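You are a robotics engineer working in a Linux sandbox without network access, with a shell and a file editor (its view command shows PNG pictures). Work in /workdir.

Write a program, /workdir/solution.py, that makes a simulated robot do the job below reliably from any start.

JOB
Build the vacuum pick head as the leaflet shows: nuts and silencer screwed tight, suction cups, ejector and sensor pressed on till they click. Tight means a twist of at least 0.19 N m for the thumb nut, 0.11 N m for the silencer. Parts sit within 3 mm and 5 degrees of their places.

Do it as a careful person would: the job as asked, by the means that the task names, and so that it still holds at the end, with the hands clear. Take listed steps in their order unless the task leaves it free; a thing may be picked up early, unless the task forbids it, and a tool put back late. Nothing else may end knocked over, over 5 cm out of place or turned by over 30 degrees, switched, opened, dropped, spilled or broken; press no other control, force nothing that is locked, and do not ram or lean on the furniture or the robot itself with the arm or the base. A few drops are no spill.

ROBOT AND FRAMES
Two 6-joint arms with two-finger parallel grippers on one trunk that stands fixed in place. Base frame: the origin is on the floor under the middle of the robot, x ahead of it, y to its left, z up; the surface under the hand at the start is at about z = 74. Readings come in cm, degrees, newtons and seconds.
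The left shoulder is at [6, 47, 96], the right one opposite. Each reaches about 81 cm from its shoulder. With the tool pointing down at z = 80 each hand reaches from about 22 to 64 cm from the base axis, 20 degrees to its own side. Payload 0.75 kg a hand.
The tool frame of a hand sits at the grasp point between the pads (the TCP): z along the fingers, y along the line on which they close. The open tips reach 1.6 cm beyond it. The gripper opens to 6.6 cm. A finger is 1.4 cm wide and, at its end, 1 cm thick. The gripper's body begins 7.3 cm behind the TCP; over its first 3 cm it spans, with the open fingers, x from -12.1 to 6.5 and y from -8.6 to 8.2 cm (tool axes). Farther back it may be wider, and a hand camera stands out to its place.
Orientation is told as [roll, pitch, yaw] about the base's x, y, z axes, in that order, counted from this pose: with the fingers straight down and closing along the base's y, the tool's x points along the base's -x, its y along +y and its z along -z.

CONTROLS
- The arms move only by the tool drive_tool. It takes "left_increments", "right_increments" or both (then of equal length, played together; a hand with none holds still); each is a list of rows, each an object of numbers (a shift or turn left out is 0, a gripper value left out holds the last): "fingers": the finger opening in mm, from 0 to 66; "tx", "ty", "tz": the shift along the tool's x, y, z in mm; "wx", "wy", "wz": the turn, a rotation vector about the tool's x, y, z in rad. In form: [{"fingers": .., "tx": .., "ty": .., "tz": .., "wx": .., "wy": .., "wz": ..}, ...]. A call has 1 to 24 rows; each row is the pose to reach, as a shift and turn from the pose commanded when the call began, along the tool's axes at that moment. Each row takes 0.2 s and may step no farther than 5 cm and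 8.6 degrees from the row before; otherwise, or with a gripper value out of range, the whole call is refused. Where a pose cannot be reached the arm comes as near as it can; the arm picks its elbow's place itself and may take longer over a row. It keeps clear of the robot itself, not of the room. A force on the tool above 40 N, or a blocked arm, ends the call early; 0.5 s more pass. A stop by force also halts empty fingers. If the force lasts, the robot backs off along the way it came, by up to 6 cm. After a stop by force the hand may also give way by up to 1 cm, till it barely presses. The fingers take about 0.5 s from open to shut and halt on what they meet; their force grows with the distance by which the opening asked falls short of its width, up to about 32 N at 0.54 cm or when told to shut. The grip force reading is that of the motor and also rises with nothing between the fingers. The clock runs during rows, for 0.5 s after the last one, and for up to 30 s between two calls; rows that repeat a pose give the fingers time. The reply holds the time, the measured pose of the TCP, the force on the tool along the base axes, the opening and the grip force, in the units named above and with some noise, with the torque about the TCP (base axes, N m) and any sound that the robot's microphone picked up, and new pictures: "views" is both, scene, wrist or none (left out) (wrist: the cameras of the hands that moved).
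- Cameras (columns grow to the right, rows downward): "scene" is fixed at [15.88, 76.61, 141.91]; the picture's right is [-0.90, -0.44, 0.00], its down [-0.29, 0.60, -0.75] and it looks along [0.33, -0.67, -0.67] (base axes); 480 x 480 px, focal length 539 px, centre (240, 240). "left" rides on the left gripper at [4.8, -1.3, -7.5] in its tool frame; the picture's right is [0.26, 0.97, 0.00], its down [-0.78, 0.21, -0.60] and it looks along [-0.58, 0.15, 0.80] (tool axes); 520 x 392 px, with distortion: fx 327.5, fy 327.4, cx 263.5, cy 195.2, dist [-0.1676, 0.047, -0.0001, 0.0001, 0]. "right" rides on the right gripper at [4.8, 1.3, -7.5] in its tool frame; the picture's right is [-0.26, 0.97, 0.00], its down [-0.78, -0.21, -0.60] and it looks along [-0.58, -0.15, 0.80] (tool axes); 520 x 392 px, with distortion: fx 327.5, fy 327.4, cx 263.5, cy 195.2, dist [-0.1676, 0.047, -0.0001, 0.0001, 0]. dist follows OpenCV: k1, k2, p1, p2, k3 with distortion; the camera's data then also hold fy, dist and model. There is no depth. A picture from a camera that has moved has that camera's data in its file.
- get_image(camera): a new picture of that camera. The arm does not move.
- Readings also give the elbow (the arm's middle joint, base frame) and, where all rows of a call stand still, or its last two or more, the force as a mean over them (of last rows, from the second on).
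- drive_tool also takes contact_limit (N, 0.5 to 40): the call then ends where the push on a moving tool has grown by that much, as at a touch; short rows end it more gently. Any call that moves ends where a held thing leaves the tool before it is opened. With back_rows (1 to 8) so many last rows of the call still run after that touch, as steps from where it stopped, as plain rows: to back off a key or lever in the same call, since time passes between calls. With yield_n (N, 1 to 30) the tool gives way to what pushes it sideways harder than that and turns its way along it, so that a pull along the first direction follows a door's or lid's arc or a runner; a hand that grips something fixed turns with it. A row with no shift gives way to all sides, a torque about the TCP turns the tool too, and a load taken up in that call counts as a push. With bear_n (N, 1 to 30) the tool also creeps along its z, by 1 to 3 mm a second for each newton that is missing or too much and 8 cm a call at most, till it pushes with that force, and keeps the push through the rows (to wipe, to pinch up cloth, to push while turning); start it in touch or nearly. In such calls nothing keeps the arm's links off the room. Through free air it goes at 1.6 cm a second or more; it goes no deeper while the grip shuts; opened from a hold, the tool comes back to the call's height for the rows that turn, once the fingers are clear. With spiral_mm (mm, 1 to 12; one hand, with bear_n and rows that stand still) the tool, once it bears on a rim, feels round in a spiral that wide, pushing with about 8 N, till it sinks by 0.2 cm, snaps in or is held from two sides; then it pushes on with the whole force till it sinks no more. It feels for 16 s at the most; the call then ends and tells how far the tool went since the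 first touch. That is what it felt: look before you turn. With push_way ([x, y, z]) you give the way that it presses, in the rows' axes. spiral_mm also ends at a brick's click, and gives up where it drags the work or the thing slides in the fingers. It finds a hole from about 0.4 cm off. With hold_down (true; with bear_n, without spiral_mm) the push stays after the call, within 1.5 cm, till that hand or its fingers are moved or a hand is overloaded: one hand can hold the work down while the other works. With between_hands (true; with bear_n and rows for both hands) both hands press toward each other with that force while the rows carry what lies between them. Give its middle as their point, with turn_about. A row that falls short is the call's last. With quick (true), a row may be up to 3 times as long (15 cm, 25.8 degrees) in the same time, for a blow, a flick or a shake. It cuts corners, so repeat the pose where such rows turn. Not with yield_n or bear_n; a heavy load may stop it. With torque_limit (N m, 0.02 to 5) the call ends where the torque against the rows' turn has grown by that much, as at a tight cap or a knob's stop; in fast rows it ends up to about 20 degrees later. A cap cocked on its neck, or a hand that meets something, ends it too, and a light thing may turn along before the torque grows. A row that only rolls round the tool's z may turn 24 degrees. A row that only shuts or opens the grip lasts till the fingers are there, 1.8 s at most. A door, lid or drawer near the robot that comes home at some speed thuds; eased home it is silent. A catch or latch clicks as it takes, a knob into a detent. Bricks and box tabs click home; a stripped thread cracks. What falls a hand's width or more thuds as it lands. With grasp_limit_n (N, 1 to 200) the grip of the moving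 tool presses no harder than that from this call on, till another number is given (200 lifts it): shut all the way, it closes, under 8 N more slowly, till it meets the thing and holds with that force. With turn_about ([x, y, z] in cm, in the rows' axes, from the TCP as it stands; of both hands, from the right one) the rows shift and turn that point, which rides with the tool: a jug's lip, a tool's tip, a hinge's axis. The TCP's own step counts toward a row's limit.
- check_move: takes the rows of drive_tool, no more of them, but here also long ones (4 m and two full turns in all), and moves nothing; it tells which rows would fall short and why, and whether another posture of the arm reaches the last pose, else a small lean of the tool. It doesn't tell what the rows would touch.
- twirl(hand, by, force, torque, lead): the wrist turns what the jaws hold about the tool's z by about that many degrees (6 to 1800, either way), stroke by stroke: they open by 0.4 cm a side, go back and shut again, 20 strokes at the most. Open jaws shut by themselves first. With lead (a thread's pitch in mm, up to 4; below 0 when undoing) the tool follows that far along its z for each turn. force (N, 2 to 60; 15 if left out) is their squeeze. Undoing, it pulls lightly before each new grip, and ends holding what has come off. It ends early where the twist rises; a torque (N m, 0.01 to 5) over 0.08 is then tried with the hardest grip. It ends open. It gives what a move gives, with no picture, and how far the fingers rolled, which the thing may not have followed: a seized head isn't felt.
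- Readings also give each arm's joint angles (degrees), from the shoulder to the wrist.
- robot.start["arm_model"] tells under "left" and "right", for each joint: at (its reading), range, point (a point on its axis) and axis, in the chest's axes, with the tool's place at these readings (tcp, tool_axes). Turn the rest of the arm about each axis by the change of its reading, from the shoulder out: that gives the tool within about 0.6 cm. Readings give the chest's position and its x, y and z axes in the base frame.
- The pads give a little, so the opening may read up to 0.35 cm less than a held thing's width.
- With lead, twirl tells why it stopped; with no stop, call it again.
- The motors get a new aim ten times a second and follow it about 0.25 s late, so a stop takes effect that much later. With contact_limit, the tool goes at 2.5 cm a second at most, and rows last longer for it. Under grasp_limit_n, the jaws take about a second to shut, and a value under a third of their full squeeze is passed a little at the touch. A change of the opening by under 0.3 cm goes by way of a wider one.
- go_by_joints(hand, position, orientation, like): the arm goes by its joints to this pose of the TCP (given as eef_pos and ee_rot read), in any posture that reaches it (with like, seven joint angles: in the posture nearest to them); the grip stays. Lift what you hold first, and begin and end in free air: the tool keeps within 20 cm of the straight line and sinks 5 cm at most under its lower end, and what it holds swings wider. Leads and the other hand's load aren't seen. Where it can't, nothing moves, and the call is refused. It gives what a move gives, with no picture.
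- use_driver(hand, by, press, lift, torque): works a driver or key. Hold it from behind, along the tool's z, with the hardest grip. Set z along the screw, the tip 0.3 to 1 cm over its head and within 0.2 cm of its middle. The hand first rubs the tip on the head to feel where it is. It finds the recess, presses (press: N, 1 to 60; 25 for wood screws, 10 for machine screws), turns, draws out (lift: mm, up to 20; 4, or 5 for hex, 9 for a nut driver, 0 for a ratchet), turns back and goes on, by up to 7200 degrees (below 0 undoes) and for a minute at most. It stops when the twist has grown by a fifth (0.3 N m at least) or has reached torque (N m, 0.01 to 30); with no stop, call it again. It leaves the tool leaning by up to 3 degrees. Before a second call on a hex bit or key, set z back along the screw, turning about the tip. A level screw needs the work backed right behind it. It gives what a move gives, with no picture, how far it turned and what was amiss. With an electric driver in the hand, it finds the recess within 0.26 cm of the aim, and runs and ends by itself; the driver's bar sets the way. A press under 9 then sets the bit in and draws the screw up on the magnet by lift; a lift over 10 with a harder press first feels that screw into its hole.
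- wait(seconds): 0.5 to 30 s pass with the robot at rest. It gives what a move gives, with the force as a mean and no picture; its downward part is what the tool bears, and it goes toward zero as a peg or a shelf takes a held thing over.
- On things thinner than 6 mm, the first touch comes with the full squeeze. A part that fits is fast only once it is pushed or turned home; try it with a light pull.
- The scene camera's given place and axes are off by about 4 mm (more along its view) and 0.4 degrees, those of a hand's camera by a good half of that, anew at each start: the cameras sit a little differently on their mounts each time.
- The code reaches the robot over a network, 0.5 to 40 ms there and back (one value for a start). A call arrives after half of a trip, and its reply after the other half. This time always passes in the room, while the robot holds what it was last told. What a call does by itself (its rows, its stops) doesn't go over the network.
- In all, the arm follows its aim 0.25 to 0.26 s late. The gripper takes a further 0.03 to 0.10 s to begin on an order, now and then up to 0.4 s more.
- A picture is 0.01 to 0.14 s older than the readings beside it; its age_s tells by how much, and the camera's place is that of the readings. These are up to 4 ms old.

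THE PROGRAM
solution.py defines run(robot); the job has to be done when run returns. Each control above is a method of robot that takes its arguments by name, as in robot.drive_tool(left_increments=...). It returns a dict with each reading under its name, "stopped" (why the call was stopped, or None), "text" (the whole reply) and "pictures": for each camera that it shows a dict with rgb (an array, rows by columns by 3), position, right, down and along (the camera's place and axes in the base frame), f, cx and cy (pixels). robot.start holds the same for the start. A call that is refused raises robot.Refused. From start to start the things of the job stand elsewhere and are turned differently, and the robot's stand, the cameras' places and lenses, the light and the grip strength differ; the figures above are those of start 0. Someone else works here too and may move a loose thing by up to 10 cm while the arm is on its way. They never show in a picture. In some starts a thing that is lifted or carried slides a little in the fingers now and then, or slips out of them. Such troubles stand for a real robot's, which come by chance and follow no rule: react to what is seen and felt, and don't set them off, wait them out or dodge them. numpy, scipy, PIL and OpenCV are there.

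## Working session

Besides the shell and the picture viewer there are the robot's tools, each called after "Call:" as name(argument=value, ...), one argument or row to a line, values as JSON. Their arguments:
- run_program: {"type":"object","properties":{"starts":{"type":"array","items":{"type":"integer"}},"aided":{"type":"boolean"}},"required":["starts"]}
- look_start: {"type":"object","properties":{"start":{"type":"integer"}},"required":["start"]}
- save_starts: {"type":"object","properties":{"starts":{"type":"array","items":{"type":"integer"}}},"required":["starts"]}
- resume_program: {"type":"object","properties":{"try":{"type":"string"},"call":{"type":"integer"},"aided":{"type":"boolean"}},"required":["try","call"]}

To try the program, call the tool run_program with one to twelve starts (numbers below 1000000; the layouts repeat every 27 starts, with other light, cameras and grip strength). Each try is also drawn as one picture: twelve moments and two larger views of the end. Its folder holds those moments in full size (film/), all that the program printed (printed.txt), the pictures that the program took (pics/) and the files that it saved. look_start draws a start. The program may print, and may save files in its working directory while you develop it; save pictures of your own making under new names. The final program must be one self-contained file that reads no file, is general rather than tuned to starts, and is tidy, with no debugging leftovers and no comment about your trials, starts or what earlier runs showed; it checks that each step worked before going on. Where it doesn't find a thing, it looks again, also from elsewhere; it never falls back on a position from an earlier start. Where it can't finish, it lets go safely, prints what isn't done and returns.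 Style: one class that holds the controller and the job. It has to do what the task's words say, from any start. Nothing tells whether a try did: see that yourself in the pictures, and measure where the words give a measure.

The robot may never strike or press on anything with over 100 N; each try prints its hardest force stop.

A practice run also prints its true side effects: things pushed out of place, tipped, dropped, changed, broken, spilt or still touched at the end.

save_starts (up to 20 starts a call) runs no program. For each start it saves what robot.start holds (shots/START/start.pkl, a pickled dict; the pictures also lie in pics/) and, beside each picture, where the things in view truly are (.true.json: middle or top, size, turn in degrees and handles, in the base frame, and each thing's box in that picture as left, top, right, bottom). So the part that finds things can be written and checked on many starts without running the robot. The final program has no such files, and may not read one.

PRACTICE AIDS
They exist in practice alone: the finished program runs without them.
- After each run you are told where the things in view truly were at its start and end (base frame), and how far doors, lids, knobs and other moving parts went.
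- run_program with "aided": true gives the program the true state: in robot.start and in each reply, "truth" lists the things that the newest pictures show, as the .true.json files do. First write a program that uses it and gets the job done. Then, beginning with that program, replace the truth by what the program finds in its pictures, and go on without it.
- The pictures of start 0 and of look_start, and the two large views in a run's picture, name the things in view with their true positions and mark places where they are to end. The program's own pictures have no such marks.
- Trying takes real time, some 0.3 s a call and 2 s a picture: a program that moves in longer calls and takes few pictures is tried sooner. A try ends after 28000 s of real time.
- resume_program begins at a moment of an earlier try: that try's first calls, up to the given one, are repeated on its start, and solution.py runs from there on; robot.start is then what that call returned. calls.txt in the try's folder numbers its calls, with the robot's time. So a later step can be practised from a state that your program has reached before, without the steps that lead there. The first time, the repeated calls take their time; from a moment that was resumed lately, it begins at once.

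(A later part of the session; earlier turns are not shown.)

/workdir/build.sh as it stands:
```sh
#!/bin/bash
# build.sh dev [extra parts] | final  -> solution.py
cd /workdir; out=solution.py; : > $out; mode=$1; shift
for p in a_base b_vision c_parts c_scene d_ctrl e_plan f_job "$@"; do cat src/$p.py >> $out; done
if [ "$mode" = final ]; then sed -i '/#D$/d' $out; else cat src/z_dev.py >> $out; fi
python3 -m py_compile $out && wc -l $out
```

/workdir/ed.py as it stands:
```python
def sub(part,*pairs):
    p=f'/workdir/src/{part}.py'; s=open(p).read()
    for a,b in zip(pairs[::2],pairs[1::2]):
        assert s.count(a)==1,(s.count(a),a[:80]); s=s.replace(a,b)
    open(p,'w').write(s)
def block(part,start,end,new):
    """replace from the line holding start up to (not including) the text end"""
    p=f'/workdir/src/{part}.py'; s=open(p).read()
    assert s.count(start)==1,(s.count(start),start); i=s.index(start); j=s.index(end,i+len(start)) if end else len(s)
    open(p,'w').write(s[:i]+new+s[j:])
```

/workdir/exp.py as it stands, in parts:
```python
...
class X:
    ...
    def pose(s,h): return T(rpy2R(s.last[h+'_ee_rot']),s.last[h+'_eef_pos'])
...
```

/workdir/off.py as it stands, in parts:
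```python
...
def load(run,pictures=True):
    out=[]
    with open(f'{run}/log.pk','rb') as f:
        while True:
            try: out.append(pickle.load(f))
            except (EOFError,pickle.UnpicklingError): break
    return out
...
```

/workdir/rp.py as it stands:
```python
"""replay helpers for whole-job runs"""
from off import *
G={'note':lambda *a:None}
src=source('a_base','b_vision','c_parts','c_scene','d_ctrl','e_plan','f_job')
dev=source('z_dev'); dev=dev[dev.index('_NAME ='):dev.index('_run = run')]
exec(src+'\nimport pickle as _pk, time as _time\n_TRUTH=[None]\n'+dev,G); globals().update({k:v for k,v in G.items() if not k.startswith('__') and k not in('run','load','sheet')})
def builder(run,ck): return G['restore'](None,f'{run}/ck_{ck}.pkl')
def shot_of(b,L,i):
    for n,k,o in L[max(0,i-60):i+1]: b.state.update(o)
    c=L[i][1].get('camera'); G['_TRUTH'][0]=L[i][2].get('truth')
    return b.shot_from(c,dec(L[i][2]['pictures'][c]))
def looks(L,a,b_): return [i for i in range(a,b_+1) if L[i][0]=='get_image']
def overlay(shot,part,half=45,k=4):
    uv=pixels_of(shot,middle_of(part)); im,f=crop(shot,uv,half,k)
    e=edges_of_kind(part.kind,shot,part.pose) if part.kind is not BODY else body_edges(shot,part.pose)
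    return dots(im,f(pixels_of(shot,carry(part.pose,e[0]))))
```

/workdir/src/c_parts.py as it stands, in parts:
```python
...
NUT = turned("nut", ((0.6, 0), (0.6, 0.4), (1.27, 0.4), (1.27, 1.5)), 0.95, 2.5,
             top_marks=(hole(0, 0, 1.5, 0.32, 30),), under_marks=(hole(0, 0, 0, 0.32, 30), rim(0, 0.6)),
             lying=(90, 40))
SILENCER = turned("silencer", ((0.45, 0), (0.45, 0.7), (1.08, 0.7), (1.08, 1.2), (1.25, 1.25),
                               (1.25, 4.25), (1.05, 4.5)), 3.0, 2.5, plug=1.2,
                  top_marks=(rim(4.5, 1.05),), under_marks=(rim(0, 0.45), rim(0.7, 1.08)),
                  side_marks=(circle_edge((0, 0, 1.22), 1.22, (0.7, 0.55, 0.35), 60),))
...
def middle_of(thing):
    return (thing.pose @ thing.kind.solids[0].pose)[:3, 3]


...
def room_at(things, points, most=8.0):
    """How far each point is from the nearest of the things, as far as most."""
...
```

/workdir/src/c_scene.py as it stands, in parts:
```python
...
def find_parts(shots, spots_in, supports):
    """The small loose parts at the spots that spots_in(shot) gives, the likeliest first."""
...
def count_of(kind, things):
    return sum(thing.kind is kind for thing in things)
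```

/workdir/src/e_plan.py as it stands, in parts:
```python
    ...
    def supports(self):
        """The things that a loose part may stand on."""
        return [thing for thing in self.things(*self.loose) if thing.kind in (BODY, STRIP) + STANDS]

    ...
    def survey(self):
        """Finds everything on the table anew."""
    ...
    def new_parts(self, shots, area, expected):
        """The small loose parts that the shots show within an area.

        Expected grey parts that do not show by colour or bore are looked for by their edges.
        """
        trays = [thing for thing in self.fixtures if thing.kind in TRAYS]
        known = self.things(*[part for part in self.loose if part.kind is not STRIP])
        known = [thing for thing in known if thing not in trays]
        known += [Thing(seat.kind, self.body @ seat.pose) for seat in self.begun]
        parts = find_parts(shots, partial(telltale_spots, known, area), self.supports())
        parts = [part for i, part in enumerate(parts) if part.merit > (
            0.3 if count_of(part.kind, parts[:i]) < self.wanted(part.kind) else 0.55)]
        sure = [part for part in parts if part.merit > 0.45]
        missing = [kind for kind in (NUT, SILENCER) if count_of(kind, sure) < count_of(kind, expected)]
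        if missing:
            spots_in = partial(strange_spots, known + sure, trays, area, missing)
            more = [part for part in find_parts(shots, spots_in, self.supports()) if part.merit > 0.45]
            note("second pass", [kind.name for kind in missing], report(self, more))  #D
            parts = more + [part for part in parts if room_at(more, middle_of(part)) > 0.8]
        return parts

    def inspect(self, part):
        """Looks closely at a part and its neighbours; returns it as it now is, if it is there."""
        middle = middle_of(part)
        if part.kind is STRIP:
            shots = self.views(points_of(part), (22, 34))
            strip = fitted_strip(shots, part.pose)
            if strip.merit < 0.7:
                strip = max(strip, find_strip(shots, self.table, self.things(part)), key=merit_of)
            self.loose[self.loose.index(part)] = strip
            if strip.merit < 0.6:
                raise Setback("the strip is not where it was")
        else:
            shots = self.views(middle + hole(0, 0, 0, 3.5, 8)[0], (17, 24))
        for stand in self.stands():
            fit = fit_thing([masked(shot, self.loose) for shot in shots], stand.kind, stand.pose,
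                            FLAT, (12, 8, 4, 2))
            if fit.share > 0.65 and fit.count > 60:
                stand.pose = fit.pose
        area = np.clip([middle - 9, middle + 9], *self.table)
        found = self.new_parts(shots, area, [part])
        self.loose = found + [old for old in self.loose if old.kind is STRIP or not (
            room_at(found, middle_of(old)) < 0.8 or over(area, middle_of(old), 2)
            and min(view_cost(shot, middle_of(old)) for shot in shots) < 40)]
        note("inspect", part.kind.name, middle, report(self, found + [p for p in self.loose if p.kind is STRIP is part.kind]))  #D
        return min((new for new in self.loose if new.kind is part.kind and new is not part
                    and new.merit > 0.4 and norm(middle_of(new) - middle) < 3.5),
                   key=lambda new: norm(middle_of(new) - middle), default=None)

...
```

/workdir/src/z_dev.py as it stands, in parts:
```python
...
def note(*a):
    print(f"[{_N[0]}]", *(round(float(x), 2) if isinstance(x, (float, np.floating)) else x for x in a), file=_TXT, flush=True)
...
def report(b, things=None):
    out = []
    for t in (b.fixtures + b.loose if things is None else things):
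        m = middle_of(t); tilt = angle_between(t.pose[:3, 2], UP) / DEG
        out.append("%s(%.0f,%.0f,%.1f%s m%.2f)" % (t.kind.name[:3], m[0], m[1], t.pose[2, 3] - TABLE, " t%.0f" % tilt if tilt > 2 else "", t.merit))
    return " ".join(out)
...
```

```bash
cd /workdir && python3 - <<'E'
from ed import *
block('e_plan','        sure = [part for part in parts if part.merit > 0.45]','    def inspect(','''        for kind in (NUT, SILENCER):
            sure = [part for part in parts if part.merit > 0.45 or part.kind is not kind]
            lacking = count_of(kind, expected) - count_of(kind, sure)
            if lacking > 0:
                inner = np.add(area, [[2], [-2]])
                more = find_parts(shots, partial(strange_spots, known + sure, trays, inner, [kind]),
                                  self.supports())
                note("second pass", kind.name, report(self, more[:4]))  #D
                more = [part for part in more[:lacking] if part.merit > 0.55]
                parts = more + [part for part in parts if room_at(more, middle_of(part)) > 0.5]
        return parts

''')
E
cat > t40.py <<'E'
from rp import *
run='runs/028_start25'; L=load(run); b=builder(run,'6'); G['note']=print; G['report']=lambda b,t=None:[(p.kind.name,middle_of(p).round(1),round(p.pose[2,2],1),round(p.merit,2)) for p in (b.loose if t is None else t)]
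print(os.popen(f'grep -a survey {run}/notes.txt | cut -c1-20').read().split())
for end in map(int,sys.argv[1:]):
    idx=looks(L,end-30,end)[-12:]; shots=[shot_of(b,L,i) for i in idx]; b.overview=lambda n:shots; b.survey()
E
python3 t40.py; sed -n 1,40p t34.py
```

```text
['[65]', 'survey', 'lea(76,-', '[508]', 'survey', 'lea(76,', '[558]', 'survey', 'lea(76,', '[584]', 'survey', 'lea(76,', '[605]', 'survey', 'lea(76,', '[636]', 'survey', 'lea(76,', '[662]', 'survey', 'lea(76,', '[683]', 'survey', 'lea(76,', '[714]', 'survey', 'lea(76,']
"""replays the inspections of a batch: t34.py RUNNO [kinds]"""
from rp import *
import re
cv2.setNumThreads(1)
NM=G['_NAME']
def one(run):
    L=load(run); ck='cal'; out=[]; b=builder(run,ck); cks=[l.split()[2] for l in open(run+'/notes.txt') if ' CK ' in l]
    stands=builder(run,cks[1]).stands() if len(cks)>1 else []
    for l in open(run+'/notes.txt'):
        if ' CK ' in l: b=builder(run,l.split()[2])
        if '] inspect' not in l: continue
        i=int(l[1:l.index(']')]); name=l.split()[2]
        if len(sys.argv)>2 and name not in sys.argv[2:]: continue
        m=np.array([float(x) for x in re.search(r'\[([^\]]*)\]',l[l.index('inspect'):]).group(1).split()])
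        shots=[shot_of(b,L,j) for j in looks(L,i-10,i)[-2:]]
        T=[t for t in G['_TRUTH'][0] if t['name']==NM.get(name,name)]
        if not T: continue
        t=min(T,key=lambda t:norm(t['centre']-m))
        if norm(t['centre']-m)>3.5: continue
        if name=='strip': p=fitted_strip(shots,flat_pose(*m[:2],t['yaw']*DEG+.02))
        else:
            P=[p for p in find_parts(shots,stands[2:],stands,np.array([m-3.5,m+3.5])) if p.kind.name==name]
            if not P: out.append((run[5:],i,name,'MISS')); continue
            p=min(P,key=lambda p:norm(middle_of(p)-t['centre']))
        tilt=angle_between(p.pose[:3,2],UP)/DEG; d=middle_of(p)-t['centre']
        out.append((run[5:],i,name,d,round(tilt),t['tilt'],round(p.merit,2)))
    return out
if __name__=='__main__':
    from multiprocessing import Pool
    with Pool(2) as P: R=sum(P.map(one,sorted(glob.glob(f'runs/{sys.argv[1]}_start*')),1),[])
    import collections; M=collections.defaultdict(list)
    for r in R:
        if len(r)==4 or abs(r[4]-r[5])>6 or abs(r[3][2])>.35 or norm(r[3][:2])>1 or r[6]<.55: print(*r)
        if len(r)>4: M[r[2]].append(r[6])
    for k in M: print(k,len(M[k]),np.percentile(M[k],[0,10,50,100]))
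```

```bash
cd /workdir && python3 t40.py 558 584 605 2>&1 | cut -c1-420; sed -i 's/find_parts(shots,stands\[2:\],stands,np.array(\[m-3.5,m+3.5\]))/find_parts(shots,partial(telltale_spots,stands[2:],np.array([m-3.5,m+3.5])),stands)/' t34.py; timeout 400 python3 t34.py 028 silencer nut
```

```text
['[65]', 'survey', 'lea(76,-', '[508]', 'survey', 'lea(76,', '[558]', 'survey', 'lea(76,', '[584]', 'survey', 'lea(76,', '[605]', 'survey', 'lea(76,', '[636]', 'survey', 'lea(76,', '[662]', 'survey', 'lea(76,', '[683]', 'survey', 'lea(76,', '[714]', 'survey', 'lea(76,']
  body [ 0.24  0.05 -0.05] 363 0.86
second pass silencer [('silencer', array([32.5, 26.9, 76.3]), np.float64(1.0), np.float64(0.65))]
survey [('silencer', array([32.5, 26.9, 76.3]), np.float64(1.0), np.float64(0.65)), ('cup', array([49.1, 44.1, 75. ]), np.float64(1.0), np.float64(0.99)), ('cup', array([49.2, -5.1, 75. ]), np.float64(1.0), np.float64(0.99)), ('cup', array([36.9, 21.1, 75. ]), np.float64(1.0), np.float64(0.99)), ('cup', array([57.9, 21.1, 74.9]), np.float64(1.0), np.float64(0.98)), ('sensor', array([ 44.9, -14.7,  75.6]), np.float64(
  body [-0.11 -0.04 -0.01] 881 0.85
second pass silencer [('silencer', array([32.7, 27.5, 76.2]), np.float64(1.0), np.float64(0.77))]
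survey [('silencer', array([32.7, 27.5, 76.2]), np.float64(1.0), np.float64(0.77)), ('ejector', array([42.9, -9.3, 75.6]), np.float64(1.0), np.float64(1.0)), ('cup', array([49.1, 44.1, 74.9]), np.float64(1.0), np.float64(0.99)), ('cup', array([57.8, 21.1, 75. ]), np.float64(1.0), np.float64(0.98)), ('cup', array([37. , 21.1, 75. ]), np.float64(1.0), np.float64(0.98)), ('cup', array([49.2, -5.2, 74.9]), np.float64(1.0
  body [-0.08 -0.03  0.03] 905 0.78
second pass silencer [('silencer', array([33. , 27.3, 75.9]), np.float64(1.0), np.float64(0.64))]
survey [('silencer', array([33. , 27.3, 75.9]), np.float64(1.0), np.float64(0.64)), ('cup', array([49.2, -5.2, 74.9]), np.float64(1.0), np.float64(1.0)), ('ejector', array([42.9, -9.3, 75.6]), np.float64(1.0), np.float64(1.0)), ('cup', array([49. , 44.1, 75. ]), np.float64(1.0), np.float64(1.0)), ('cup', array([37. , 21.1, 74.9]), np.float64(1.0), np.float64(0.99)), ('cup', array([57.9, 21.1, 74.9]), np.float64(1.0),
028_start25 533 silencer MISS
nut 34 [0.78 0.84 0.88 0.95]
silencer 13 [0.72 0.78 0.86 0.93]
```

```bash
cd /workdir && ./build.sh dev && rm -rf old/src_029 && cp -r src old/src_029
```

```text
2525 solution.py
```

Call:
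run_program(
  starts=[135,140,141,143,144,145,148,149,150,151,152,153],
  aided=true,
)

```text
start 135: the program ran to its end; ended at 1122 s after 722 calls; force stops 0; side effects: none; picture: runs/029_start135/film.png
truly, at the start (base frame, cm): pick head body middle [42.7, 2.8, 76.4], turned 79.0 degrees; brass stem middle [36.3, 45.8, 76.6], turned 57.0 degrees; brass stem middle [26.5, 30.7, 76.6], turned -69.0 degrees; brass stem middle [56.9, 16.7, 76.6], turned -136.0 degrees; brass stem middle [29.0, -0.1, 76.6], turned -88.0 degrees; retaining strip middle [52.6, -34.7, 75.6], turned -99.0 degrees; thumb nut middle [49.7, -18.2, 74.7], turned -1.0 degrees; thumb nut middle [29.1, -34.9, 74.7], turned 150.0 degrees; silencer middle [70.4, -22.2, 76.2], turned -45.0 degrees; ejector cartridge middle [55.1, -5.9, 75.6], turned -42.0 degrees; vacuum sensor middle [30.4, -14.1, 75.6], turned 101.0 degrees; suction cup middle [61.2, 12.4, 74.9], turned 105.0 degrees; suction cup middle [26.7, 22.1, 74.9], turned 22.0 degrees; suction cup middle [30.6, 12.4, 74.9], turned 92.0 degrees; suction cup middle [36.3, 32.4, 74.9], turned 152.0 degrees; stem stand middle [45.5, 32.0, 74.9], turned -90.0 degrees
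truly, at the end (base frame, cm): pick head body middle [41.9, 3.6, 76.4], turned 79.0 degrees; brass stem middle [45.2, 5.5, 78.0], turned 91.0 degrees; brass stem middle [46.1, 10.4, 78.0], turned -67.0 degrees; brass stem middle [44.3, 0.6, 78.0], turned -162.0 degrees; brass stem middle [43.3, -4.3, 78.0], turned -99.0 degrees; retaining strip middle [44.7, 3.1, 77.3], turned 79.0 degrees; thumb nut middle [47.1, 15.2, 78.4], turned 23.0 degrees; thumb nut middle [42.4, -9.2, 78.4], turned 127.0 degrees; silencer middle [38.7, 4.2, 78.0], turned 56.0 degrees; ejector cartridge middle [37.7, -1.2, 76.6], turned 37.0 degrees; vacuum sensor middle [39.8, 9.6, 77.2], turned 79.0 degrees; suction cup middle [46.1, 10.4, 81.0], turned 171.0 degrees; suction cup middle [45.2, 5.5, 81.0], turned 88.0 degrees; suction cup middle [43.3, -4.3, 81.0], turned 82.0 degrees; suction cup middle [44.3, 0.6, 81.0], turned -175.0 degrees; fitting stand middle [40.5, -27.0, 75.0], turned -90.0 degrees
The pick head is built.

start 140: the program ran to its end; ended at 1194 s after 741 calls; force stops 0; side effects: none; picture: runs/029_start140/film.png
truly, at the start (base frame, cm): pick head body middle [30.1, 8.7, 76.4], turned 90.0 degrees; brass stem middle [53.2, 12.9, 76.6], turned -104.0 degrees; brass stem middle [41.5, 7.7, 76.6], turned 161.0 degrees; brass stem middle [36.7, -14.8, 76.6], turned -127.0 degrees; brass stem middle [48.3, -8.8, 76.6], turned -110.0 degrees; retaining strip middle [58.4, -33.5, 75.6], turned 104.0 degrees; thumb nut middle [46.6, -18.0, 74.7], turned 122.0 degrees; thumb nut middle [41.0, -45.2, 75.0], turned -109.0 degrees; silencer middle [29.3, -19.8, 76.2], turned -105.0 degrees; ejector cartridge middle [33.5, -8.9, 75.6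], turned 49.0 degrees; vacuum sensor middle [48.6, -4.0, 75.6], turned -5.0 degrees; suction cup middle [34.7, 40.3, 74.9], turned 56.0 degrees; suction cup middle [59.3, 11.5, 74.9], turned -11.0 degrees; suction cup middle [34.7, 26.9, 74.9], turned 0.0 degrees; suction cup middle [39.7, -4.1, 74.9], turned 109.0 degrees; stem stand middle [45.5, 27.0, 74.9], turned -90.0 degrees
truly, at the end (base frame, cm): pick head body middle [29.2, 8.3, 76.4], turned 89.0 degrees; brass stem middle [32.0, 5.8, 78.0], turned -134.0 degrees; brass stem middle [32.1, 10.8, 78.0], turned 145.0 degrees; brass stem middle [31.9, 0.7, 78.0], turned -112.0 degrees; brass stem middle [32.2, 15.7, 78.0], turned -112.0 degrees; retaining strip middle [32.0, 8.2, 77.3], turned -91.0 degrees; thumb nut middle [31.9, -4.1, 78.4], turned 120.0 degrees; thumb nut middle [32.3, 20.7, 78.4], turned 10.0 degrees; silencer middle [26.0, 8.4, 78.0], turned 37.0 degrees; ejector cartridge middle [25.9, 2.9, 76.6], turned 17.0 degrees; vacuum sensor middle [26.1, 13.9, 77.2], turned -91.0 degrees; suction cup middle [32.1, 10.8, 81.0], turned 10.0 degrees; suction cup middle [32.2, 15.7, 81.0], turned -42.0 degrees; suction cup middle [32.0, 5.8, 81.0], turned -30.0 degrees; suction cup middle [31.9, 0.7, 81.0], turned 108.0 degrees; stem stand middle [45.5, 27.0, 74.9], turned -90.0 degrees
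The pick head is built.

start 141: the program ran to its end; ended at 1220 s after 803 calls; force stops 0; side effects: none; picture: runs/029_start141/film.png
truly, at the start (base frame, cm): pick head body middle [40.3, -6.0, 76.4], turned -110.0 degrees; brass stem middle [40.1, 17.5, 76.6], turned -78.0 degrees; brass stem middle [32.4, 25.3, 76.6], turned 115.0 degrees; brass stem middle [30.8, 18.1, 76.6], turned 72.0 degrees; brass stem middle [54.3, 3.4, 76.6], turned 110.0 degrees; retaining strip middle [58.5, -32.1, 75.5], turned -100.0 degrees; thumb nut middle [42.8, -39.4, 75.3], turned 162.0 degrees; thumb nut middle [74.9, -30.9, 74.7], turned -158.0 degrees; silencer middle [69.7, -23.9, 76.2], turned -22.0 degrees; ejector cartridge middle [52.0, -28.0, 75.6], turned -16.0 degrees; vacuum sensor middle [36.7, -45.2, 75.6], turned -6.0 degrees; suction cup middle [60.9, 41.9, 74.9], turned -46.0 degrees; suction cup middle [58.0, 18.2, 74.9], turned -47.0 degrees; suction cup middle [56.6, -6.5, 74.9], turned -82.0 degrees; suction cup middle [57.9, 8.9, 74.9], turned -23.0 degrees; fitting stand middle [45.5, -32.0, 75.0], turned -90.0 degrees
truly, at the end (base frame, cm): pick head body middle [39.6, -5.7, 76.4], turned -108.0 degrees; brass stem middle [39.2, 2.3, 78.0], turned -82.0 degrees; brass stem middle [37.7, -2.5, 78.0], turned 51.0 degrees; brass stem middle [36.1, -7.3, 78.0], turned -7.0 degrees; brass stem middle [34.6, -12.0, 78.0], turned 113.0 degrees; retaining strip middle [36.9, -4.9, 77.3], turned -109.0 degrees; thumb nut middle [40.8, 7.0, 78.4], turned -168.0 degrees; thumb nut middle [33.1, -16.6, 78.4], turned 72.0 degrees; silencer middle [42.7, -6.7, 78.0], turned -18.0 degrees; ejector cartridge middle [44.4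, -1.5, 76.6], turned 130.0 degrees; vacuum sensor middle [41.0, -12.0, 77.2], turned 72.0 degrees; suction cup middle [39.2, 2.3, 81.0], turned -95.0 degrees; suction cup middle [37.7, -2.5, 81.0], turned -96.0 degrees; suction cup middle [36.1, -7.3, 81.0], turned -70.0 degrees; suction cup middle [34.6, -12.0, 81.0], turned -56.0 degrees; fitting stand middle [45.5, -32.0, 75.0], turned -90.0 degrees
The pick head is built.

start 143: the program ran to its end; ended at 1580 s after 1010 calls; force stops 0; side effects: none; picture: runs/029_start143/film.png
truly, at the start (base frame, cm): pick head body middle [43.8, -3.4, 76.4], turned -98.0 degrees; brass stem middle [32.3, 37.2, 76.6], turned -83.0 degrees; brass stem middle [57.5, 10.0, 76.6], turned -127.0 degrees; brass stem middle [26.6, 25.8, 76.6], turned -146.0 degrees; brass stem middle [32.2, 6.2, 76.6], turned 103.0 degrees; retaining strip middle [53.3, -35.6, 75.6], turned -85.0 degrees; thumb nut middle [60.2, -40.9, 74.7], turned 72.0 degrees; thumb nut middle [41.2, -47.5, 74.7], turned 18.0 degrees; silencer middle [28.0, -24.3, 76.2], turned -89.0 degrees; ejector cartridge middle [39.3, -26.0, 76.2], turned 61.0 degrees; vacuum sensor middle [42.9, -21.6, 75.1], turned 3.0 degrees; suction cup middle [28.8, 1.1, 74.9], turned 4.0 degrees; suction cup middle [61.8, 17.8, 74.9], turned -173.0 degrees; suction cup middle [53.7, 34.3, 75.0], turned 148.0 degrees; suction cup middle [29.8, -5.9, 74.9], turned 5.0 degrees; stem stand middle [48.2, 24.4, 74.9], turned -107.0 degrees
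truly, at the end (base frame, cm): pick head body middle [40.0, -6.0, 76.4], turned -104.0 degrees; brass stem middle [37.9, -2.9, 78.0], turned -51.0 degrees; brass stem middle [36.7, -7.8, 78.0], turned -157.0 degrees; brass stem middle [35.5, -12.6, 78.0], turned -97.0 degrees; brass stem middle [39.0, 1.9, 78.0], turned 106.0 degrees; retaining strip middle [37.2, -5.4, 77.3], turned -104.0 degrees; thumb nut middle [34.3, -17.4, 78.4], turned 76.0 degrees; thumb nut middle [40.2, 6.7, 78.4], turned 53.0 degrees; silencer middle [43.2, -6.8, 78.0], turned -82.0 degrees; ejector cartridge middle [44.5, -1.4, 76.7], turned 62.0 degrees; vacuum sensor middle [41.9, -12.1, 77.2], turned 76.0 degrees; suction cup middle [39.0, 1.9, 81.0], turned 4.0 degrees; suction cup middle [36.7, -7.8, 81.0], turned 157.0 degrees; suction cup middle [35.5, -12.6, 81.0], turned -32.0 degrees; suction cup middle [37.9, -2.9, 81.0], turned 6.0 degrees; fitting stand middle [40.9, -33.0, 75.0], turned -88.0 degrees
The pick head is built.

start 144: the program ran to its end; ended at 1202 s after 756 calls; force stops 0; side effects: none; picture: runs/029_start144/film.png
truly, at the start (base frame, cm): pick head body middle [53.5, -9.0, 76.4], turned 3.0 degrees; brass stem middle [34.3, -5.2, 76.6], turned -55.0 degrees; brass stem middle [37.5, 8.9, 76.6], turned -56.0 degrees; brass stem middle [45.9, 3.6, 76.6], turned -79.0 degrees; brass stem middle [46.9, 7.5, 76.6], turned 100.0 degrees; retaining strip middle [64.7, -40.0, 75.6], turned -79.0 degrees; thumb nut middle [31.3, -22.0, 74.7], turned -179.0 degrees; thumb nut middle [52.0, -19.2, 74.7], turned 3.0 degrees; silencer middle [42.7, -34.9, 76.8], turned 173.0 degrees; ejector cartridge middle [33.9, -27.4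, 75.6], turned -116.0 degrees; vacuum sensor middle [53.6, -28.1, 75.6], turned 133.0 degrees; suction cup middle [62.7, 2.0, 74.9], turned -82.0 degrees; suction cup middle [59.5, 9.2, 74.9], turned -144.0 degrees; suction cup middle [64.8, 17.0, 74.9], turned 28.0 degrees; suction cup middle [66.4, 34.5, 74.9], turned 69.0 degrees; stem stand middle [50.5, 22.0, 74.9], turned -90.0 degrees
truly, at the end (base frame, cm): pick head body middle [44.3, -13.4, 76.4], turned -13.0 degrees; brass stem middle [36.4, -14.4, 78.0], turned -69.0 degrees; brass stem middle [41.2, -15.6, 78.0], turned -55.0 degrees; brass stem middle [46.1, -16.7, 78.0], turned -107.0 degrees; brass stem middle [50.9, -17.9, 78.0], turned 116.0 degrees; retaining strip middle [43.6, -16.2, 77.3], turned -13.0 degrees; thumb nut middle [55.8, -19.0, 78.4], turned 146.0 degrees; thumb nut middle [31.6, -13.4, 78.4], turned -150.0 degrees; silencer middle [45.1, -10.3, 78.0], turned -144.0 degrees; ejector cartridge middle [39.7, -9.0, 76.6], turned -99.0 degrees; vacuum sensor middle [50.4, -11.5, 77.2], turned 167.0 degrees; suction cup middle [46.1, -16.7, 81.0], turned -51.0 degrees; suction cup middle [41.2, -15.6, 81.0], turned 142.0 degrees; suction cup middle [36.4, -14.4, 81.0], turned 14.0 degrees; suction cup middle [50.9, -17.9, 81.0], turned -5.0 degrees; stem stand middle [50.5, 22.0, 74.9], turned -90.0 degrees
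The pick head is built.

start 145: the program ran to its end; ended at 1058 s after 696 calls; force stops 0; side effects: none; picture: runs/029_start145/film.png
truly, at the start (base frame, cm): pick head body middle [45.5, 2.1, 76.4], turned -91.0 degrees; brass stem middle [56.6, 19.4, 76.6], turned -143.0 degrees; brass stem middle [27.4, -4.5, 76.6], turned 60.0 degrees; brass stem middle [29.9, 8.5, 76.6], turned 157.0 degrees; brass stem middle [57.3, -6.3, 76.6], turned -158.0 degrees; retaining strip middle [56.4, -32.5, 75.5], turned 82.0 degrees; thumb nut middle [30.2, -10.9, 74.7], turned 156.0 degrees; thumb nut middle [40.2, -19.4, 75.3], turned 165.0 degrees; silencer middle [29.7, 1.9, 76.2], turned 104.0 degrees; ejector cartridge middle [20.8, -4.6, 75.6], turned -66.0 degrees; vacuum sensor middle [44.4, -38.4, 75.6], turned -62.0 degrees; suction cup middle [53.8, 46.0, 74.9], turned 19.0 degrees; suction cup middle [28.1, 16.9, 74.9], turned -136.0 degrees; suction cup middle [56.2, 13.2, 74.9], turned -141.0 degrees; suction cup middle [34.2, 0.0, 74.9], turned -163.0 degrees; stem stand middle [40.5, 32.0, 74.9], turned -90.0 degrees
truly, at the end (base frame, cm): pick head body middle [42.0, 5.8, 76.4], turned -89.0 degrees; brass stem middle [39.2, 3.2, 78.0], turned -170.0 degrees; brass stem middle [39.2, 8.2, 78.0], turned 63.0 degrees; brass stem middle [39.1, 13.2, 78.0], turned 173.0 degrees; brass stem middle [39.3, -1.8, 78.0], turned -141.0 degrees; retaining strip middle [39.2, 5.7, 77.3], turned -90.0 degrees; thumb nut middle [39.0, 18.1, 78.4], turned 108.0 degrees; thumb nut middle [39.4, -6.7, 78.4], turned 148.0 degrees; silencer middle [45.3, 5.8, 78.0], turned 126.0 degrees; ejector cartridge middle [45.2, 11.3,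 76.6], turned 71.0 degrees; vacuum sensor middle [45.4, 0.3, 77.2], turned 91.0 degrees; suction cup middle [39.1, 13.2, 81.0], turned -24.0 degrees; suction cup middle [39.2, 8.2, 81.0], turned -135.0 degrees; suction cup middle [39.3, -1.8, 81.0], turned -169.0 degrees; suction cup middle [39.2, 3.2, 81.0], turned 170.0 degrees; stem stand middle [40.5, 32.0, 74.9], turned -90.0 degrees
The pick head is built.

start 148: the program ran to its end; ended at 1222 s after 771 calls; force stops 0; side effects: none; picture: runs/029_start148/film.png
truly, at the start (base frame, cm): pick head body middle [48.7, -7.8, 76.4], turned -91.0 degrees; brass stem middle [40.9, 17.9, 76.6], turned -57.0 degrees; brass stem middle [61.5, 14.9, 76.6], turned -103.0 degrees; brass stem middle [35.0, -13.5, 76.6], turned 49.0 degrees; brass stem middle [41.0, 26.0, 76.6], turned -52.0 degrees; retaining strip middle [61.9, -41.9, 75.4], turned 71.0 degrees; thumb nut middle [58.3, -18.5, 74.7], turned -34.0 degrees; thumb nut middle [34.3, -39.4, 74.7], turned -34.0 degrees; silencer middle [61.1, -10.3, 76.2], turned -95.0 degrees; ejector cartridge middle [35.6, -34.5, 75.6], turned 89.0 degrees; vacuum sensor middle [45.9, -50.6, 75.6], turned 81.0 degrees; suction cup middle [62.1, 21.6, 74.9], turned 83.0 degrees; suction cup middle [35.5, 27.6, 74.9], turned 36.0 degrees; suction cup middle [62.7, 4.9, 74.9], turned 118.0 degrees; suction cup middle [38.3, 36.4, 74.9], turned -82.0 degrees; stem stand middle [50.5, 22.0, 74.9], turned -90.0 degrees
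truly, at the end (base frame, cm): pick head body middle [44.1, -8.2, 76.4], turned -94.0 degrees; brass stem middle [41.4, -5.5, 78.0], turned -128.0 degrees; brass stem middle [40.7, -15.5, 78.0], turned -171.0 degrees; brass stem middle [41.8, -0.6, 78.0], turned 52.0 degrees; brass stem middle [41.1, -10.5, 78.0], turned 164.0 degrees; retaining strip middle [41.2, -8.1, 77.3], turned 86.0 degrees; thumb nut middle [40.4, -20.4, 78.4], turned -47.0 degrees; thumb nut middle [42.2, 4.4, 78.4], turned -46.0 degrees; silencer middle [47.4, -8.5, 78.0], turned -146.0 degrees; ejector cartridge middle [47.7, -3.0, 76.6], turned -126.0 degrees; vacuum sensor middle [47.0, -13.9, 77.2], turned 86.0 degrees; suction cup middle [41.1, -10.5, 81.0], turned 60.0 degrees; suction cup middle [41.8, -0.6, 81.0], turned -30.0 degrees; suction cup middle [40.7, -15.5, 81.0], turned 114.0 degrees; suction cup middle [41.4, -5.5, 81.0], turned 33.0 degrees; stem stand middle [50.5, 22.0, 74.9], turned -90.0 degrees
The pick head is built.

start 149: the program ran to its end; ended at 1773 s after 1041 calls; force stops 0; side effects: none; picture: runs/029_start149/film.png
truly, at the start (base frame, cm): pick head body middle [41.4, 7.9, 76.4], turned -90.0 degrees; brass stem middle [49.8, 34.8, 77.3], turned 116.0 degrees; brass stem middle [27.6, 29.3, 76.6], turned -104.0 degrees; brass stem middle [31.3, 22.2, 76.6], turned 107.0 degrees; brass stem middle [44.4, 37.7, 77.2], turned 168.0 degrees; retaining strip middle [73.8, -24.4, 74.4], turned 79.0 degrees; thumb nut middle [51.6, 3.6, 74.7], turned -19.0 degrees; thumb nut middle [34.7, -18.8, 75.3], turned 0.0 degrees; silencer middle [30.7, 13.8, 76.2], turned -33.0 degrees; ejector cartridge middle [34.8, -40.9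, 75.6], turned 145.0 degrees; vacuum sensor middle [29.6, -4.3, 75.6], turned 159.0 degrees; suction cup middle [56.5, 17.0, 74.9], turned 50.0 degrees; suction cup middle [56.2, 25.4, 74.9], turned 107.0 degrees; suction cup middle [35.7, 26.3, 74.9], turned -52.0 degrees; suction cup middle [46.6, 48.9, 75.1], turned 178.0 degrees; fitting stand middle [40.4, -23.9, 75.0], turned -73.0 degrees
truly, at the end (base frame, cm): pick head body middle [40.8, 7.7, 76.4], turned -91.0 degrees; brass stem middle [37.8, 0.3, 78.0], turned 69.0 degrees; brass stem middle [38.1, 15.3, 78.0], turned -105.0 degrees; brass stem middle [38.0, 10.3, 78.0], turned 104.0 degrees; brass stem middle [37.9, 5.3, 78.0], turned 122.0 degrees; retaining strip middle [37.9, 7.8, 77.3], turned 89.0 degrees; thumb nut middle [37.7, -4.6, 78.4], turned 90.0 degrees; thumb nut middle [38.3, 20.2, 78.4], turned 4.0 degrees; silencer middle [44.1, 7.7, 78.0], turned -16.0 degrees; ejector cartridge middle [44.2, 13.1, 76.6], turned -39.0 degrees; vacuum sensor middle [44.0, 2.2, 77.2], turned 89.0 degrees; suction cup middle [37.9, 5.3, 81.0], turned 18.0 degrees; suction cup middle [38.0, 10.3, 81.0], turned 90.0 degrees; suction cup middle [38.1, 15.3, 81.0], turned -69.0 degrees; suction cup middle [37.8, 0.3, 81.0], turned -4.0 degrees; stem stand middle [46.6, 37.2, 74.9], turned -86.0 degrees
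The pick head is built.

start 150: the program ran to its end; ended at 1469 s after 951 calls; force stops 0; side effects: none; picture: runs/029_start150/film.png
truly, at the start (base frame, cm): pick head body middle [46.2, 19.2, 76.4], turned -2.0 degrees; brass stem middle [41.8, 43.7, 77.2], turned 9.0 degrees; brass stem middle [61.4, 7.9, 76.6], turned 95.0 degrees; brass stem middle [35.2, 30.3, 76.6], turned 92.0 degrees; brass stem middle [48.0, 39.5, 77.2], turned 160.0 degrees; retaining strip middle [53.6, -11.3, 75.2], turned -96.0 degrees; thumb nut middle [32.4, -34.7, 74.7], turned -31.0 degrees; thumb nut middle [42.8, -35.5, 74.7], turned -149.0 degrees; silencer middle [27.3, -18.1, 76.2], turned 43.0 degrees; ejector cartridge middle [38.5, -10.6, 75.6], turned 120.0 degrees; vacuum sensor middle [44.9, 7.6, 75.6], turned -107.0 degrees; suction cup middle [27.4, 48.0, 74.9], turned -166.0 degrees; suction cup middle [29.0, 35.1, 74.9], turned 88.0 degrees; suction cup middle [54.3, 44.4, 75.1], turned -69.0 degrees; suction cup middle [31.4, 9.1, 74.9], turned 179.0 degrees; stem stand middle [48.2, 39.5, 74.9], turned -71.0 degrees
truly, at the end (base frame, cm): pick head body middle [41.1, 22.5, 76.4], turned -2.0 degrees; brass stem middle [38.5, 19.7, 78.0], turned -36.0 degrees; brass stem middle [48.5, 19.4, 78.0], turned 49.0 degrees; brass stem middle [33.5, 19.8, 78.0], turned 77.0 degrees; brass stem middle [43.6, 19.6, 78.0], turned 142.0 degrees; retaining strip middle [41.0, 19.6, 77.3], turned -1.0 degrees; thumb nut middle [28.7, 20.0, 78.4], turned -5.0 degrees; thumb nut middle [53.5, 19.3, 78.4], turned -125.0 degrees; silencer middle [41.2, 25.7, 78.0], turned 73.0 degrees; ejector cartridge middle [35.7, 25.9, 76.7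], turned -29.0 degrees; vacuum sensor middle [46.7, 25.6, 77.2], turned -1.0 degrees; suction cup middle [38.5, 19.7, 81.0], turned 146.0 degrees; suction cup middle [43.6, 19.6, 81.0], turned -169.0 degrees; suction cup middle [48.5, 19.4, 81.0], turned 116.0 degrees; suction cup middle [33.5, 19.8, 81.0], turned -167.0 degrees; fitting stand middle [40.5, -22.0, 75.0], turned -90.0 degrees
The pick head is built.

start 151: the program ran to its end; ended at 1269 s after 772 calls; force stops 0; side effects: none; picture: runs/029_start151/film.png
truly, at the start (base frame, cm): pick head body middle [41.6, -3.0, 76.4], turned -90.0 degrees; brass stem middle [60.8, 2.9, 76.6], turned -157.0 degrees; brass stem middle [41.6, 31.0, 77.2], turned -57.0 degrees; brass stem middle [62.8, -12.2, 76.6], turned -81.0 degrees; retaining strip middle [55.1, -37.6, 75.6], turned -96.0 degrees; thumb nut middle [35.5, -22.9, 74.7], turned -150.0 degrees; thumb nut middle [38.0, -42.7, 75.3], turned -108.0 degrees; silencer middle [59.9, -1.3, 76.2], turned -3.0 degrees; ejector cartridge middle [58.2, -11.6, 75.6], turned -32.0 degrees; vacuum sensor middle [60.0, -17.9, 75.6], turned -9.0 degrees; suction cup middle [54.3, 9.2, 74.9], turned 151.0 degrees; suction cup middle [30.8, 5.4, 74.9], turned 14.0 degrees; suction cup middle [41.2, 43.6, 74.9], turned 176.0 degrees; suction cup middle [27.7, 12.3, 74.9], turned -130.0 degrees; stem stand middle [45.3, 27.3, 74.9], turned -89.0 degrees; fitting stand middle [40.5, -34.3, 75.0], turned -87.0 degrees
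truly, at the end (base frame, cm): pick head body middle [40.9, -3.0, 76.4], turned -90.0 degrees; brass stem middle [38.1, -0.6, 78.0], turned -169.0 degrees; brass stem middle [38.0, -10.5, 78.0], turned -128.0 degrees; brass stem middle [38.1, 4.4, 78.0], turned -88.0 degrees; brass stem middle [38.0, -5.5, 78.0], turned -35.0 degrees; retaining strip middle [38.0, -3.1, 77.3], turned -90.0 degrees; thumb nut middle [38.1, 9.4, 78.4], turned -178.0 degrees; thumb nut middle [38.0, -15.4, 78.4], turned -103.0 degrees; silencer middle [44.1, -3.0, 78.0], turned 91.0 degrees; ejector cartridge middle [44.2, 2.5, 76.7], turned -1.0 degrees; vacuum sensor middle [44.1, -8.5, 77.2], turned 90.0 degrees; suction cup middle [38.0, -5.5, 81.0], turned 135.0 degrees; suction cup middle [38.1, 4.4, 81.0], turned 14.0 degrees; suction cup middle [38.0, -10.5, 81.0], turned -19.0 degrees; suction cup middle [38.1, -0.6, 81.0], turned -145.0 degrees; stem stand middle [45.3, 27.3, 74.9], turned -89.0 degrees
The pick head is built.

start 152: the program ran to its end; ended at 1093 s after 721 calls; force stops 0; side effects: none; picture: runs/029_start152/film.png
truly, at the start (base frame, cm): pick head body middle [39.7, -3.7, 76.4], turned -90.0 degrees; brass stem middle [48.0, 45.0, 76.6], turned 159.0 degrees; brass stem middle [28.7, 30.8, 76.6], turned 163.0 degrees; brass stem middle [52.4, 6.7, 76.6], turned 103.0 degrees; brass stem middle [40.0, 22.8, 77.2], turned 111.0 degrees; retaining strip middle [58.3, -42.2, 74.4], turned 47.0 degrees; thumb nut middle [29.3, -12.9, 74.7], turned -36.0 degrees; thumb nut middle [47.5, -23.2, 74.7], turned -29.0 degrees; silencer middle [53.7, -1.7, 76.2], turned 163.0 degrees; ejector cartridge middle [26.3, -40.3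, 76.2], turned -148.0 degrees; vacuum sensor middle [37.2, -31.2, 75.4], turned -126.0 degrees; suction cup middle [56.4, 12.4, 74.9], turned -126.0 degrees; suction cup middle [58.8, 3.2, 74.9], turned -23.0 degrees; suction cup middle [29.4, 4.6, 74.9], turned -67.0 degrees; suction cup middle [51.8, -15.1, 74.9], turned -13.0 degrees; stem stand middle [44.6, 27.7, 74.9], turned -94.0 degrees
truly, at the end (base frame, cm): pick head body middle [39.0, -3.4, 76.4], turned -91.0 degrees; brass stem middle [36.3, 4.2, 78.0], turned 98.0 degrees; brass stem middle [36.0, -10.8, 78.0], turned -138.0 degrees; brass stem middle [36.1, -5.8, 78.0], turned 87.0 degrees; brass stem middle [36.2, -0.8, 78.0], turned 95.0 degrees; retaining strip middle [36.2, -3.3, 77.3], turned 89.0 degrees; thumb nut middle [36.4, 9.1, 78.4], turned -46.0 degrees; thumb nut middle [35.9, -15.7, 78.4], turned -38.0 degrees; silencer middle [42.2, -3.4, 78.0], turned 154.0 degrees; ejector cartridge middle [42.3, 2.0, 76.6], turned 89.0 degrees; vacuum sensor middle [42.1, -8.9, 77.2], turned 90.0 degrees; suction cup middle [36.1, -5.8, 81.0], turned -142.0 degrees; suction cup middle [36.0, -10.8, 81.0], turned -23.0 degrees; suction cup middle [36.3, 4.2, 81.0], turned -69.0 degrees; suction cup middle [36.2, -0.8, 81.0], turned 16.0 degrees; strip rest middle [48.5, -34.5, 74.6], turned -90.0 degrees
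The pick head is built.

start 153: the program ran to its end; ended at 1274 s after 831 calls; force stops 0; side effects: none; picture: runs/029_start153/film.png
truly, at the start (base frame, cm): pick head body middle [45.8, -2.5, 76.4], turned -3.0 degrees; brass stem middle [26.2, -1.0, 76.6], turned 88.0 degrees; brass stem middle [41.4, 37.6, 76.6], turned 16.0 degrees; brass stem middle [34.3, 38.1, 76.6], turned -25.0 degrees; brass stem middle [63.4, 25.6, 76.6], turned 25.0 degrees; retaining strip middle [62.7, -41.3, 75.6], turned -90.0 degrees; thumb nut middle [44.3, -12.2, 74.7], turned 180.0 degrees; thumb nut middle [38.5, -35.5, 75.3], turned -94.0 degrees; silencer middle [50.4, -18.6, 76.2], turned -10.0 degrees; ejector cartridge middle [39.7, -14.8, 75.6], turned 44.0 degrees; vacuum sensor middle [52.3, -30.9, 75.6], turned -47.0 degrees; suction cup middle [29.8, 14.6, 74.9], turned -86.0 degrees; suction cup middle [57.6, 10.7, 74.9], turned -2.0 degrees; suction cup middle [27.1, 10.2, 74.9], turned -75.0 degrees; suction cup middle [56.4, 16.2, 74.9], turned 3.0 degrees; fitting stand middle [39.4, -32.0, 75.0], turned -128.0 degrees
truly, at the end (base frame, cm): pick head body middle [38.1, -6.7, 76.4], turned -18.0 degrees; brass stem middle [30.1, -7.1, 78.0], turned 100.0 degrees; brass stem middle [39.6, -10.2, 78.0], turned 58.0 degrees; brass stem middle [44.4, -11.8, 78.0], turned 78.0 degrees; brass stem middle [34.9, -8.7, 78.0], turned -9.0 degrees; retaining strip middle [37.3, -9.6, 77.3], turned 162.0 degrees; thumb nut middle [25.4, -5.6, 78.4], turned -173.0 degrees; thumb nut middle [49.0, -13.3, 78.4], turned -150.0 degrees; silencer middle [39.1, -3.6, 78.0], turned 99.0 degrees; ejector cartridge middle [33.9,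 -1.9, 76.7], turned 40.0 degrees; vacuum sensor middle [44.3, -5.4, 77.2], turned -18.0 degrees; suction cup middle [30.1, -7.1, 81.0], turned -90.0 degrees; suction cup middle [44.4, -11.8, 81.0], turned -64.0 degrees; suction cup middle [34.9, -8.7, 81.0], turned -108.0 degrees; suction cup middle [39.6, -10.2, 81.0], turned -106.0 degrees; fitting stand middle [39.4, -32.1, 75.0], turned -129.0 degrees
The pick head is built.
```

View /workdir/runs/029_start149/film.png

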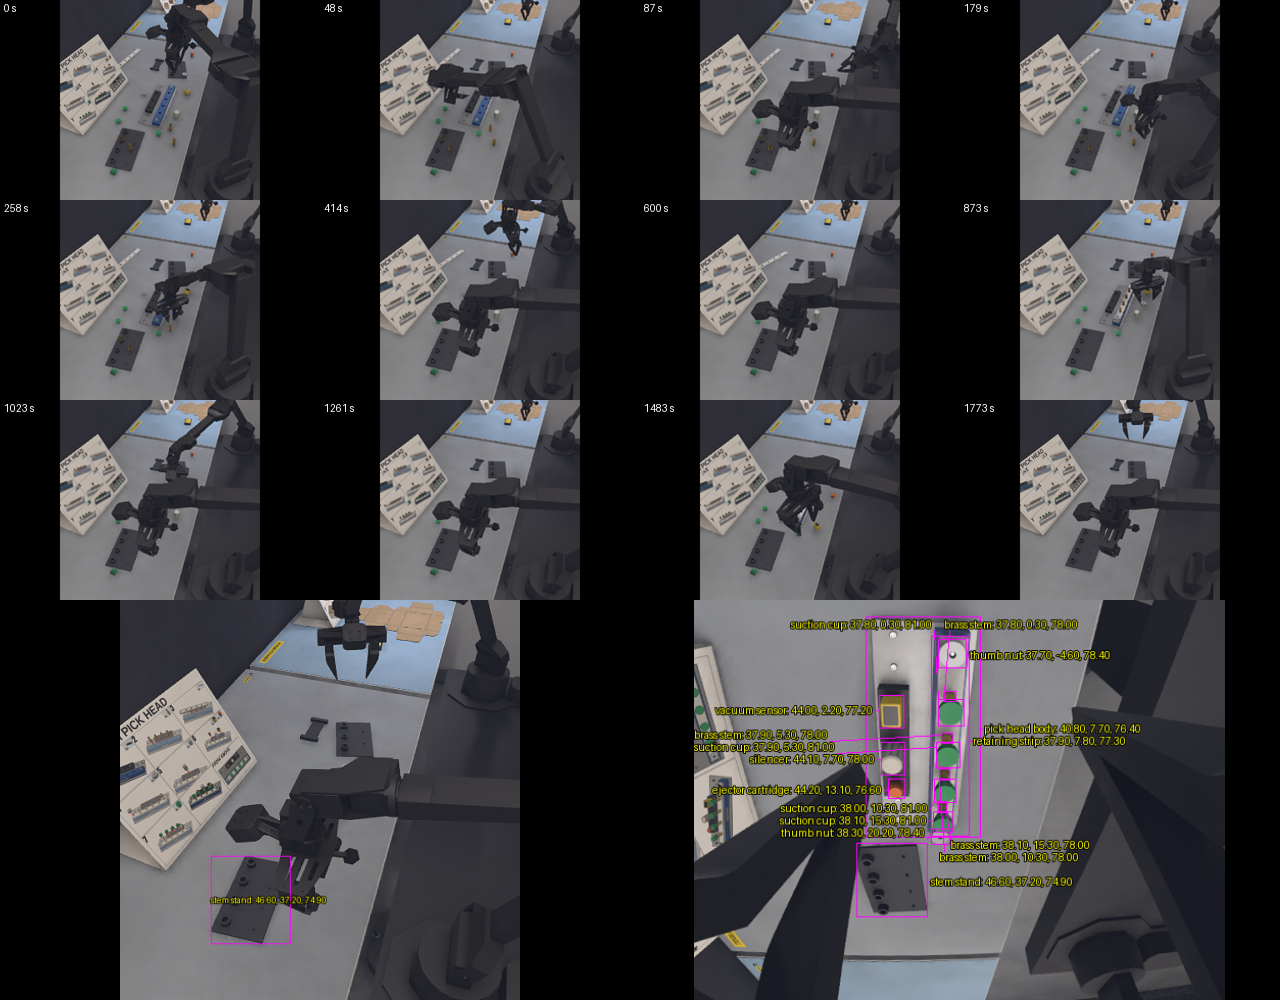

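```bash
cd /workdir; for s in 135 140 141 143 144 145 148 149 150 151 152 153; do echo "== $s"; grep -a -E "SETBACK|REACH|STOP|SOUND|SWEEP|Trace|Error|no clear|second pass|caught" runs/029_start$s/notes.txt | cut -c1-150; done
```

```text
== 135
[149]   caught 0.44 0.12 [ 0.   -0.01] TRUE [-0.12  0.08 -0.73]
[181]   caught 0.5 0.12 [ 0.11 -0.11] TRUE [-0.26  0.01 -0.05]
[183]   caught 0.52 0.12 [0. 0.] TRUE [-0.25 -0.03 -0.03]
[185]   caught 0.45 0.12 [0. 0.] TRUE [-0.16 -0.09 -0.1 ]
[188]   caught 0.42 -0.04 [-0.01  0.02] TRUE [-0.08 -0.11 -0.13]
== 140
[213]   caught 1.9 1.48 [0.04 0.04] TRUE [-0.04  0.1  -1.71]
[217]   caught 0.61 0.21 [-0.01 -0.08] TRUE [-0.12 -0.11 -3.02]
[513] SETBACK the sensor is not where it was
== 141
[262] SETBACK the nut is not where it was
== 143
[241]   caught 3.1 2.79 [0.   0.06] TRUE [-0.14  0.08 -0.58]
[561] SETBACK the silencer does not go home
[691] SETBACK the silencer does not go home
== 144
== 145
[133]   caught 0.31 -0.04 [ 0.05 -0.03] TRUE [-0.04 -0.1  -1.25]
== 148
[247]   caught 2.84 2.41 [0.17 0.11] TRUE [ 0.23  0.22 -0.76]
[250]   caught 2.66 2.17 [0.06 0.13] TRUE [ 0.32  0.45 -0.94]
[252]   caught 2.64 2.17 [0. 0.] TRUE [ 0.46  0.6  -0.96]
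[254]   caught 2.6 2.17 [0. 0.] TRUE [ 0.45  0.5  -1.  ]
[256]   caught 2.55 2.17 [0. 0.] TRUE [ 0.42  0.55 -1.05]
[258]   caught 2.51 2.17 [0. 0.] TRUE [ 0.45  0.55 -1.09]
== 149
[206] SWEEP -0.65 [array([ 73.36, -37.55,  76.09]), array([ 62.61, -35.24,  76.09]), array([ 68.04, -25.79,  74.  ])]
[218] SETBACK the strip is not where it was
[244] SWEEP -0.09 [array([ 72.72, -29.91,  75.93]), array([ 64.2 , -27.03,  75.93]), array([ 64.58, -22.42,  74.  ])]
[256] SETBACK the strip is not where it was
[286] SWEEP 0.31 [array([ 71.58, -31.15,  76.05]), array([ 65.02, -28.71,  76.05]), array([ 66.16, -22.79,  74.  ])]
[299] SETBACK the strip is not where it was
[698] SETBACK the ejector is not where it was
[780] SETBACK the ejector cannot be grasped
[811] SETBACK the ejector cannot be grasped
[842] SETBACK the ejector cannot be grasped
== 150
[465] SETBACK the nut is not where it was
[788] SETBACK the cup cannot be brought there as it is held
[827] SETBACK no cup is to be seen
[887] SETBACK the cup cannot be brought there as it is held
== 151
[436] SETBACK the silencer is not where it was
[460] second pass silencer sil(54,0,1.3 t89 m0.55) sil(22,-12,-0.0 m0.28) sil(21,-29,-0.0 m0.23) sil(22,9,-0.0 m0.17)
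[464] second pass silencer sil(53,0,1.3 t89 m0.72)
[507] second pass silencer sil(24,7,-0.1 m0.37)
[507] SETBACK the silencer is not where it was
== 152
== 153
[393] SETBACK the body is not where it was
[514] SETBACK the silencer is not where it was
```

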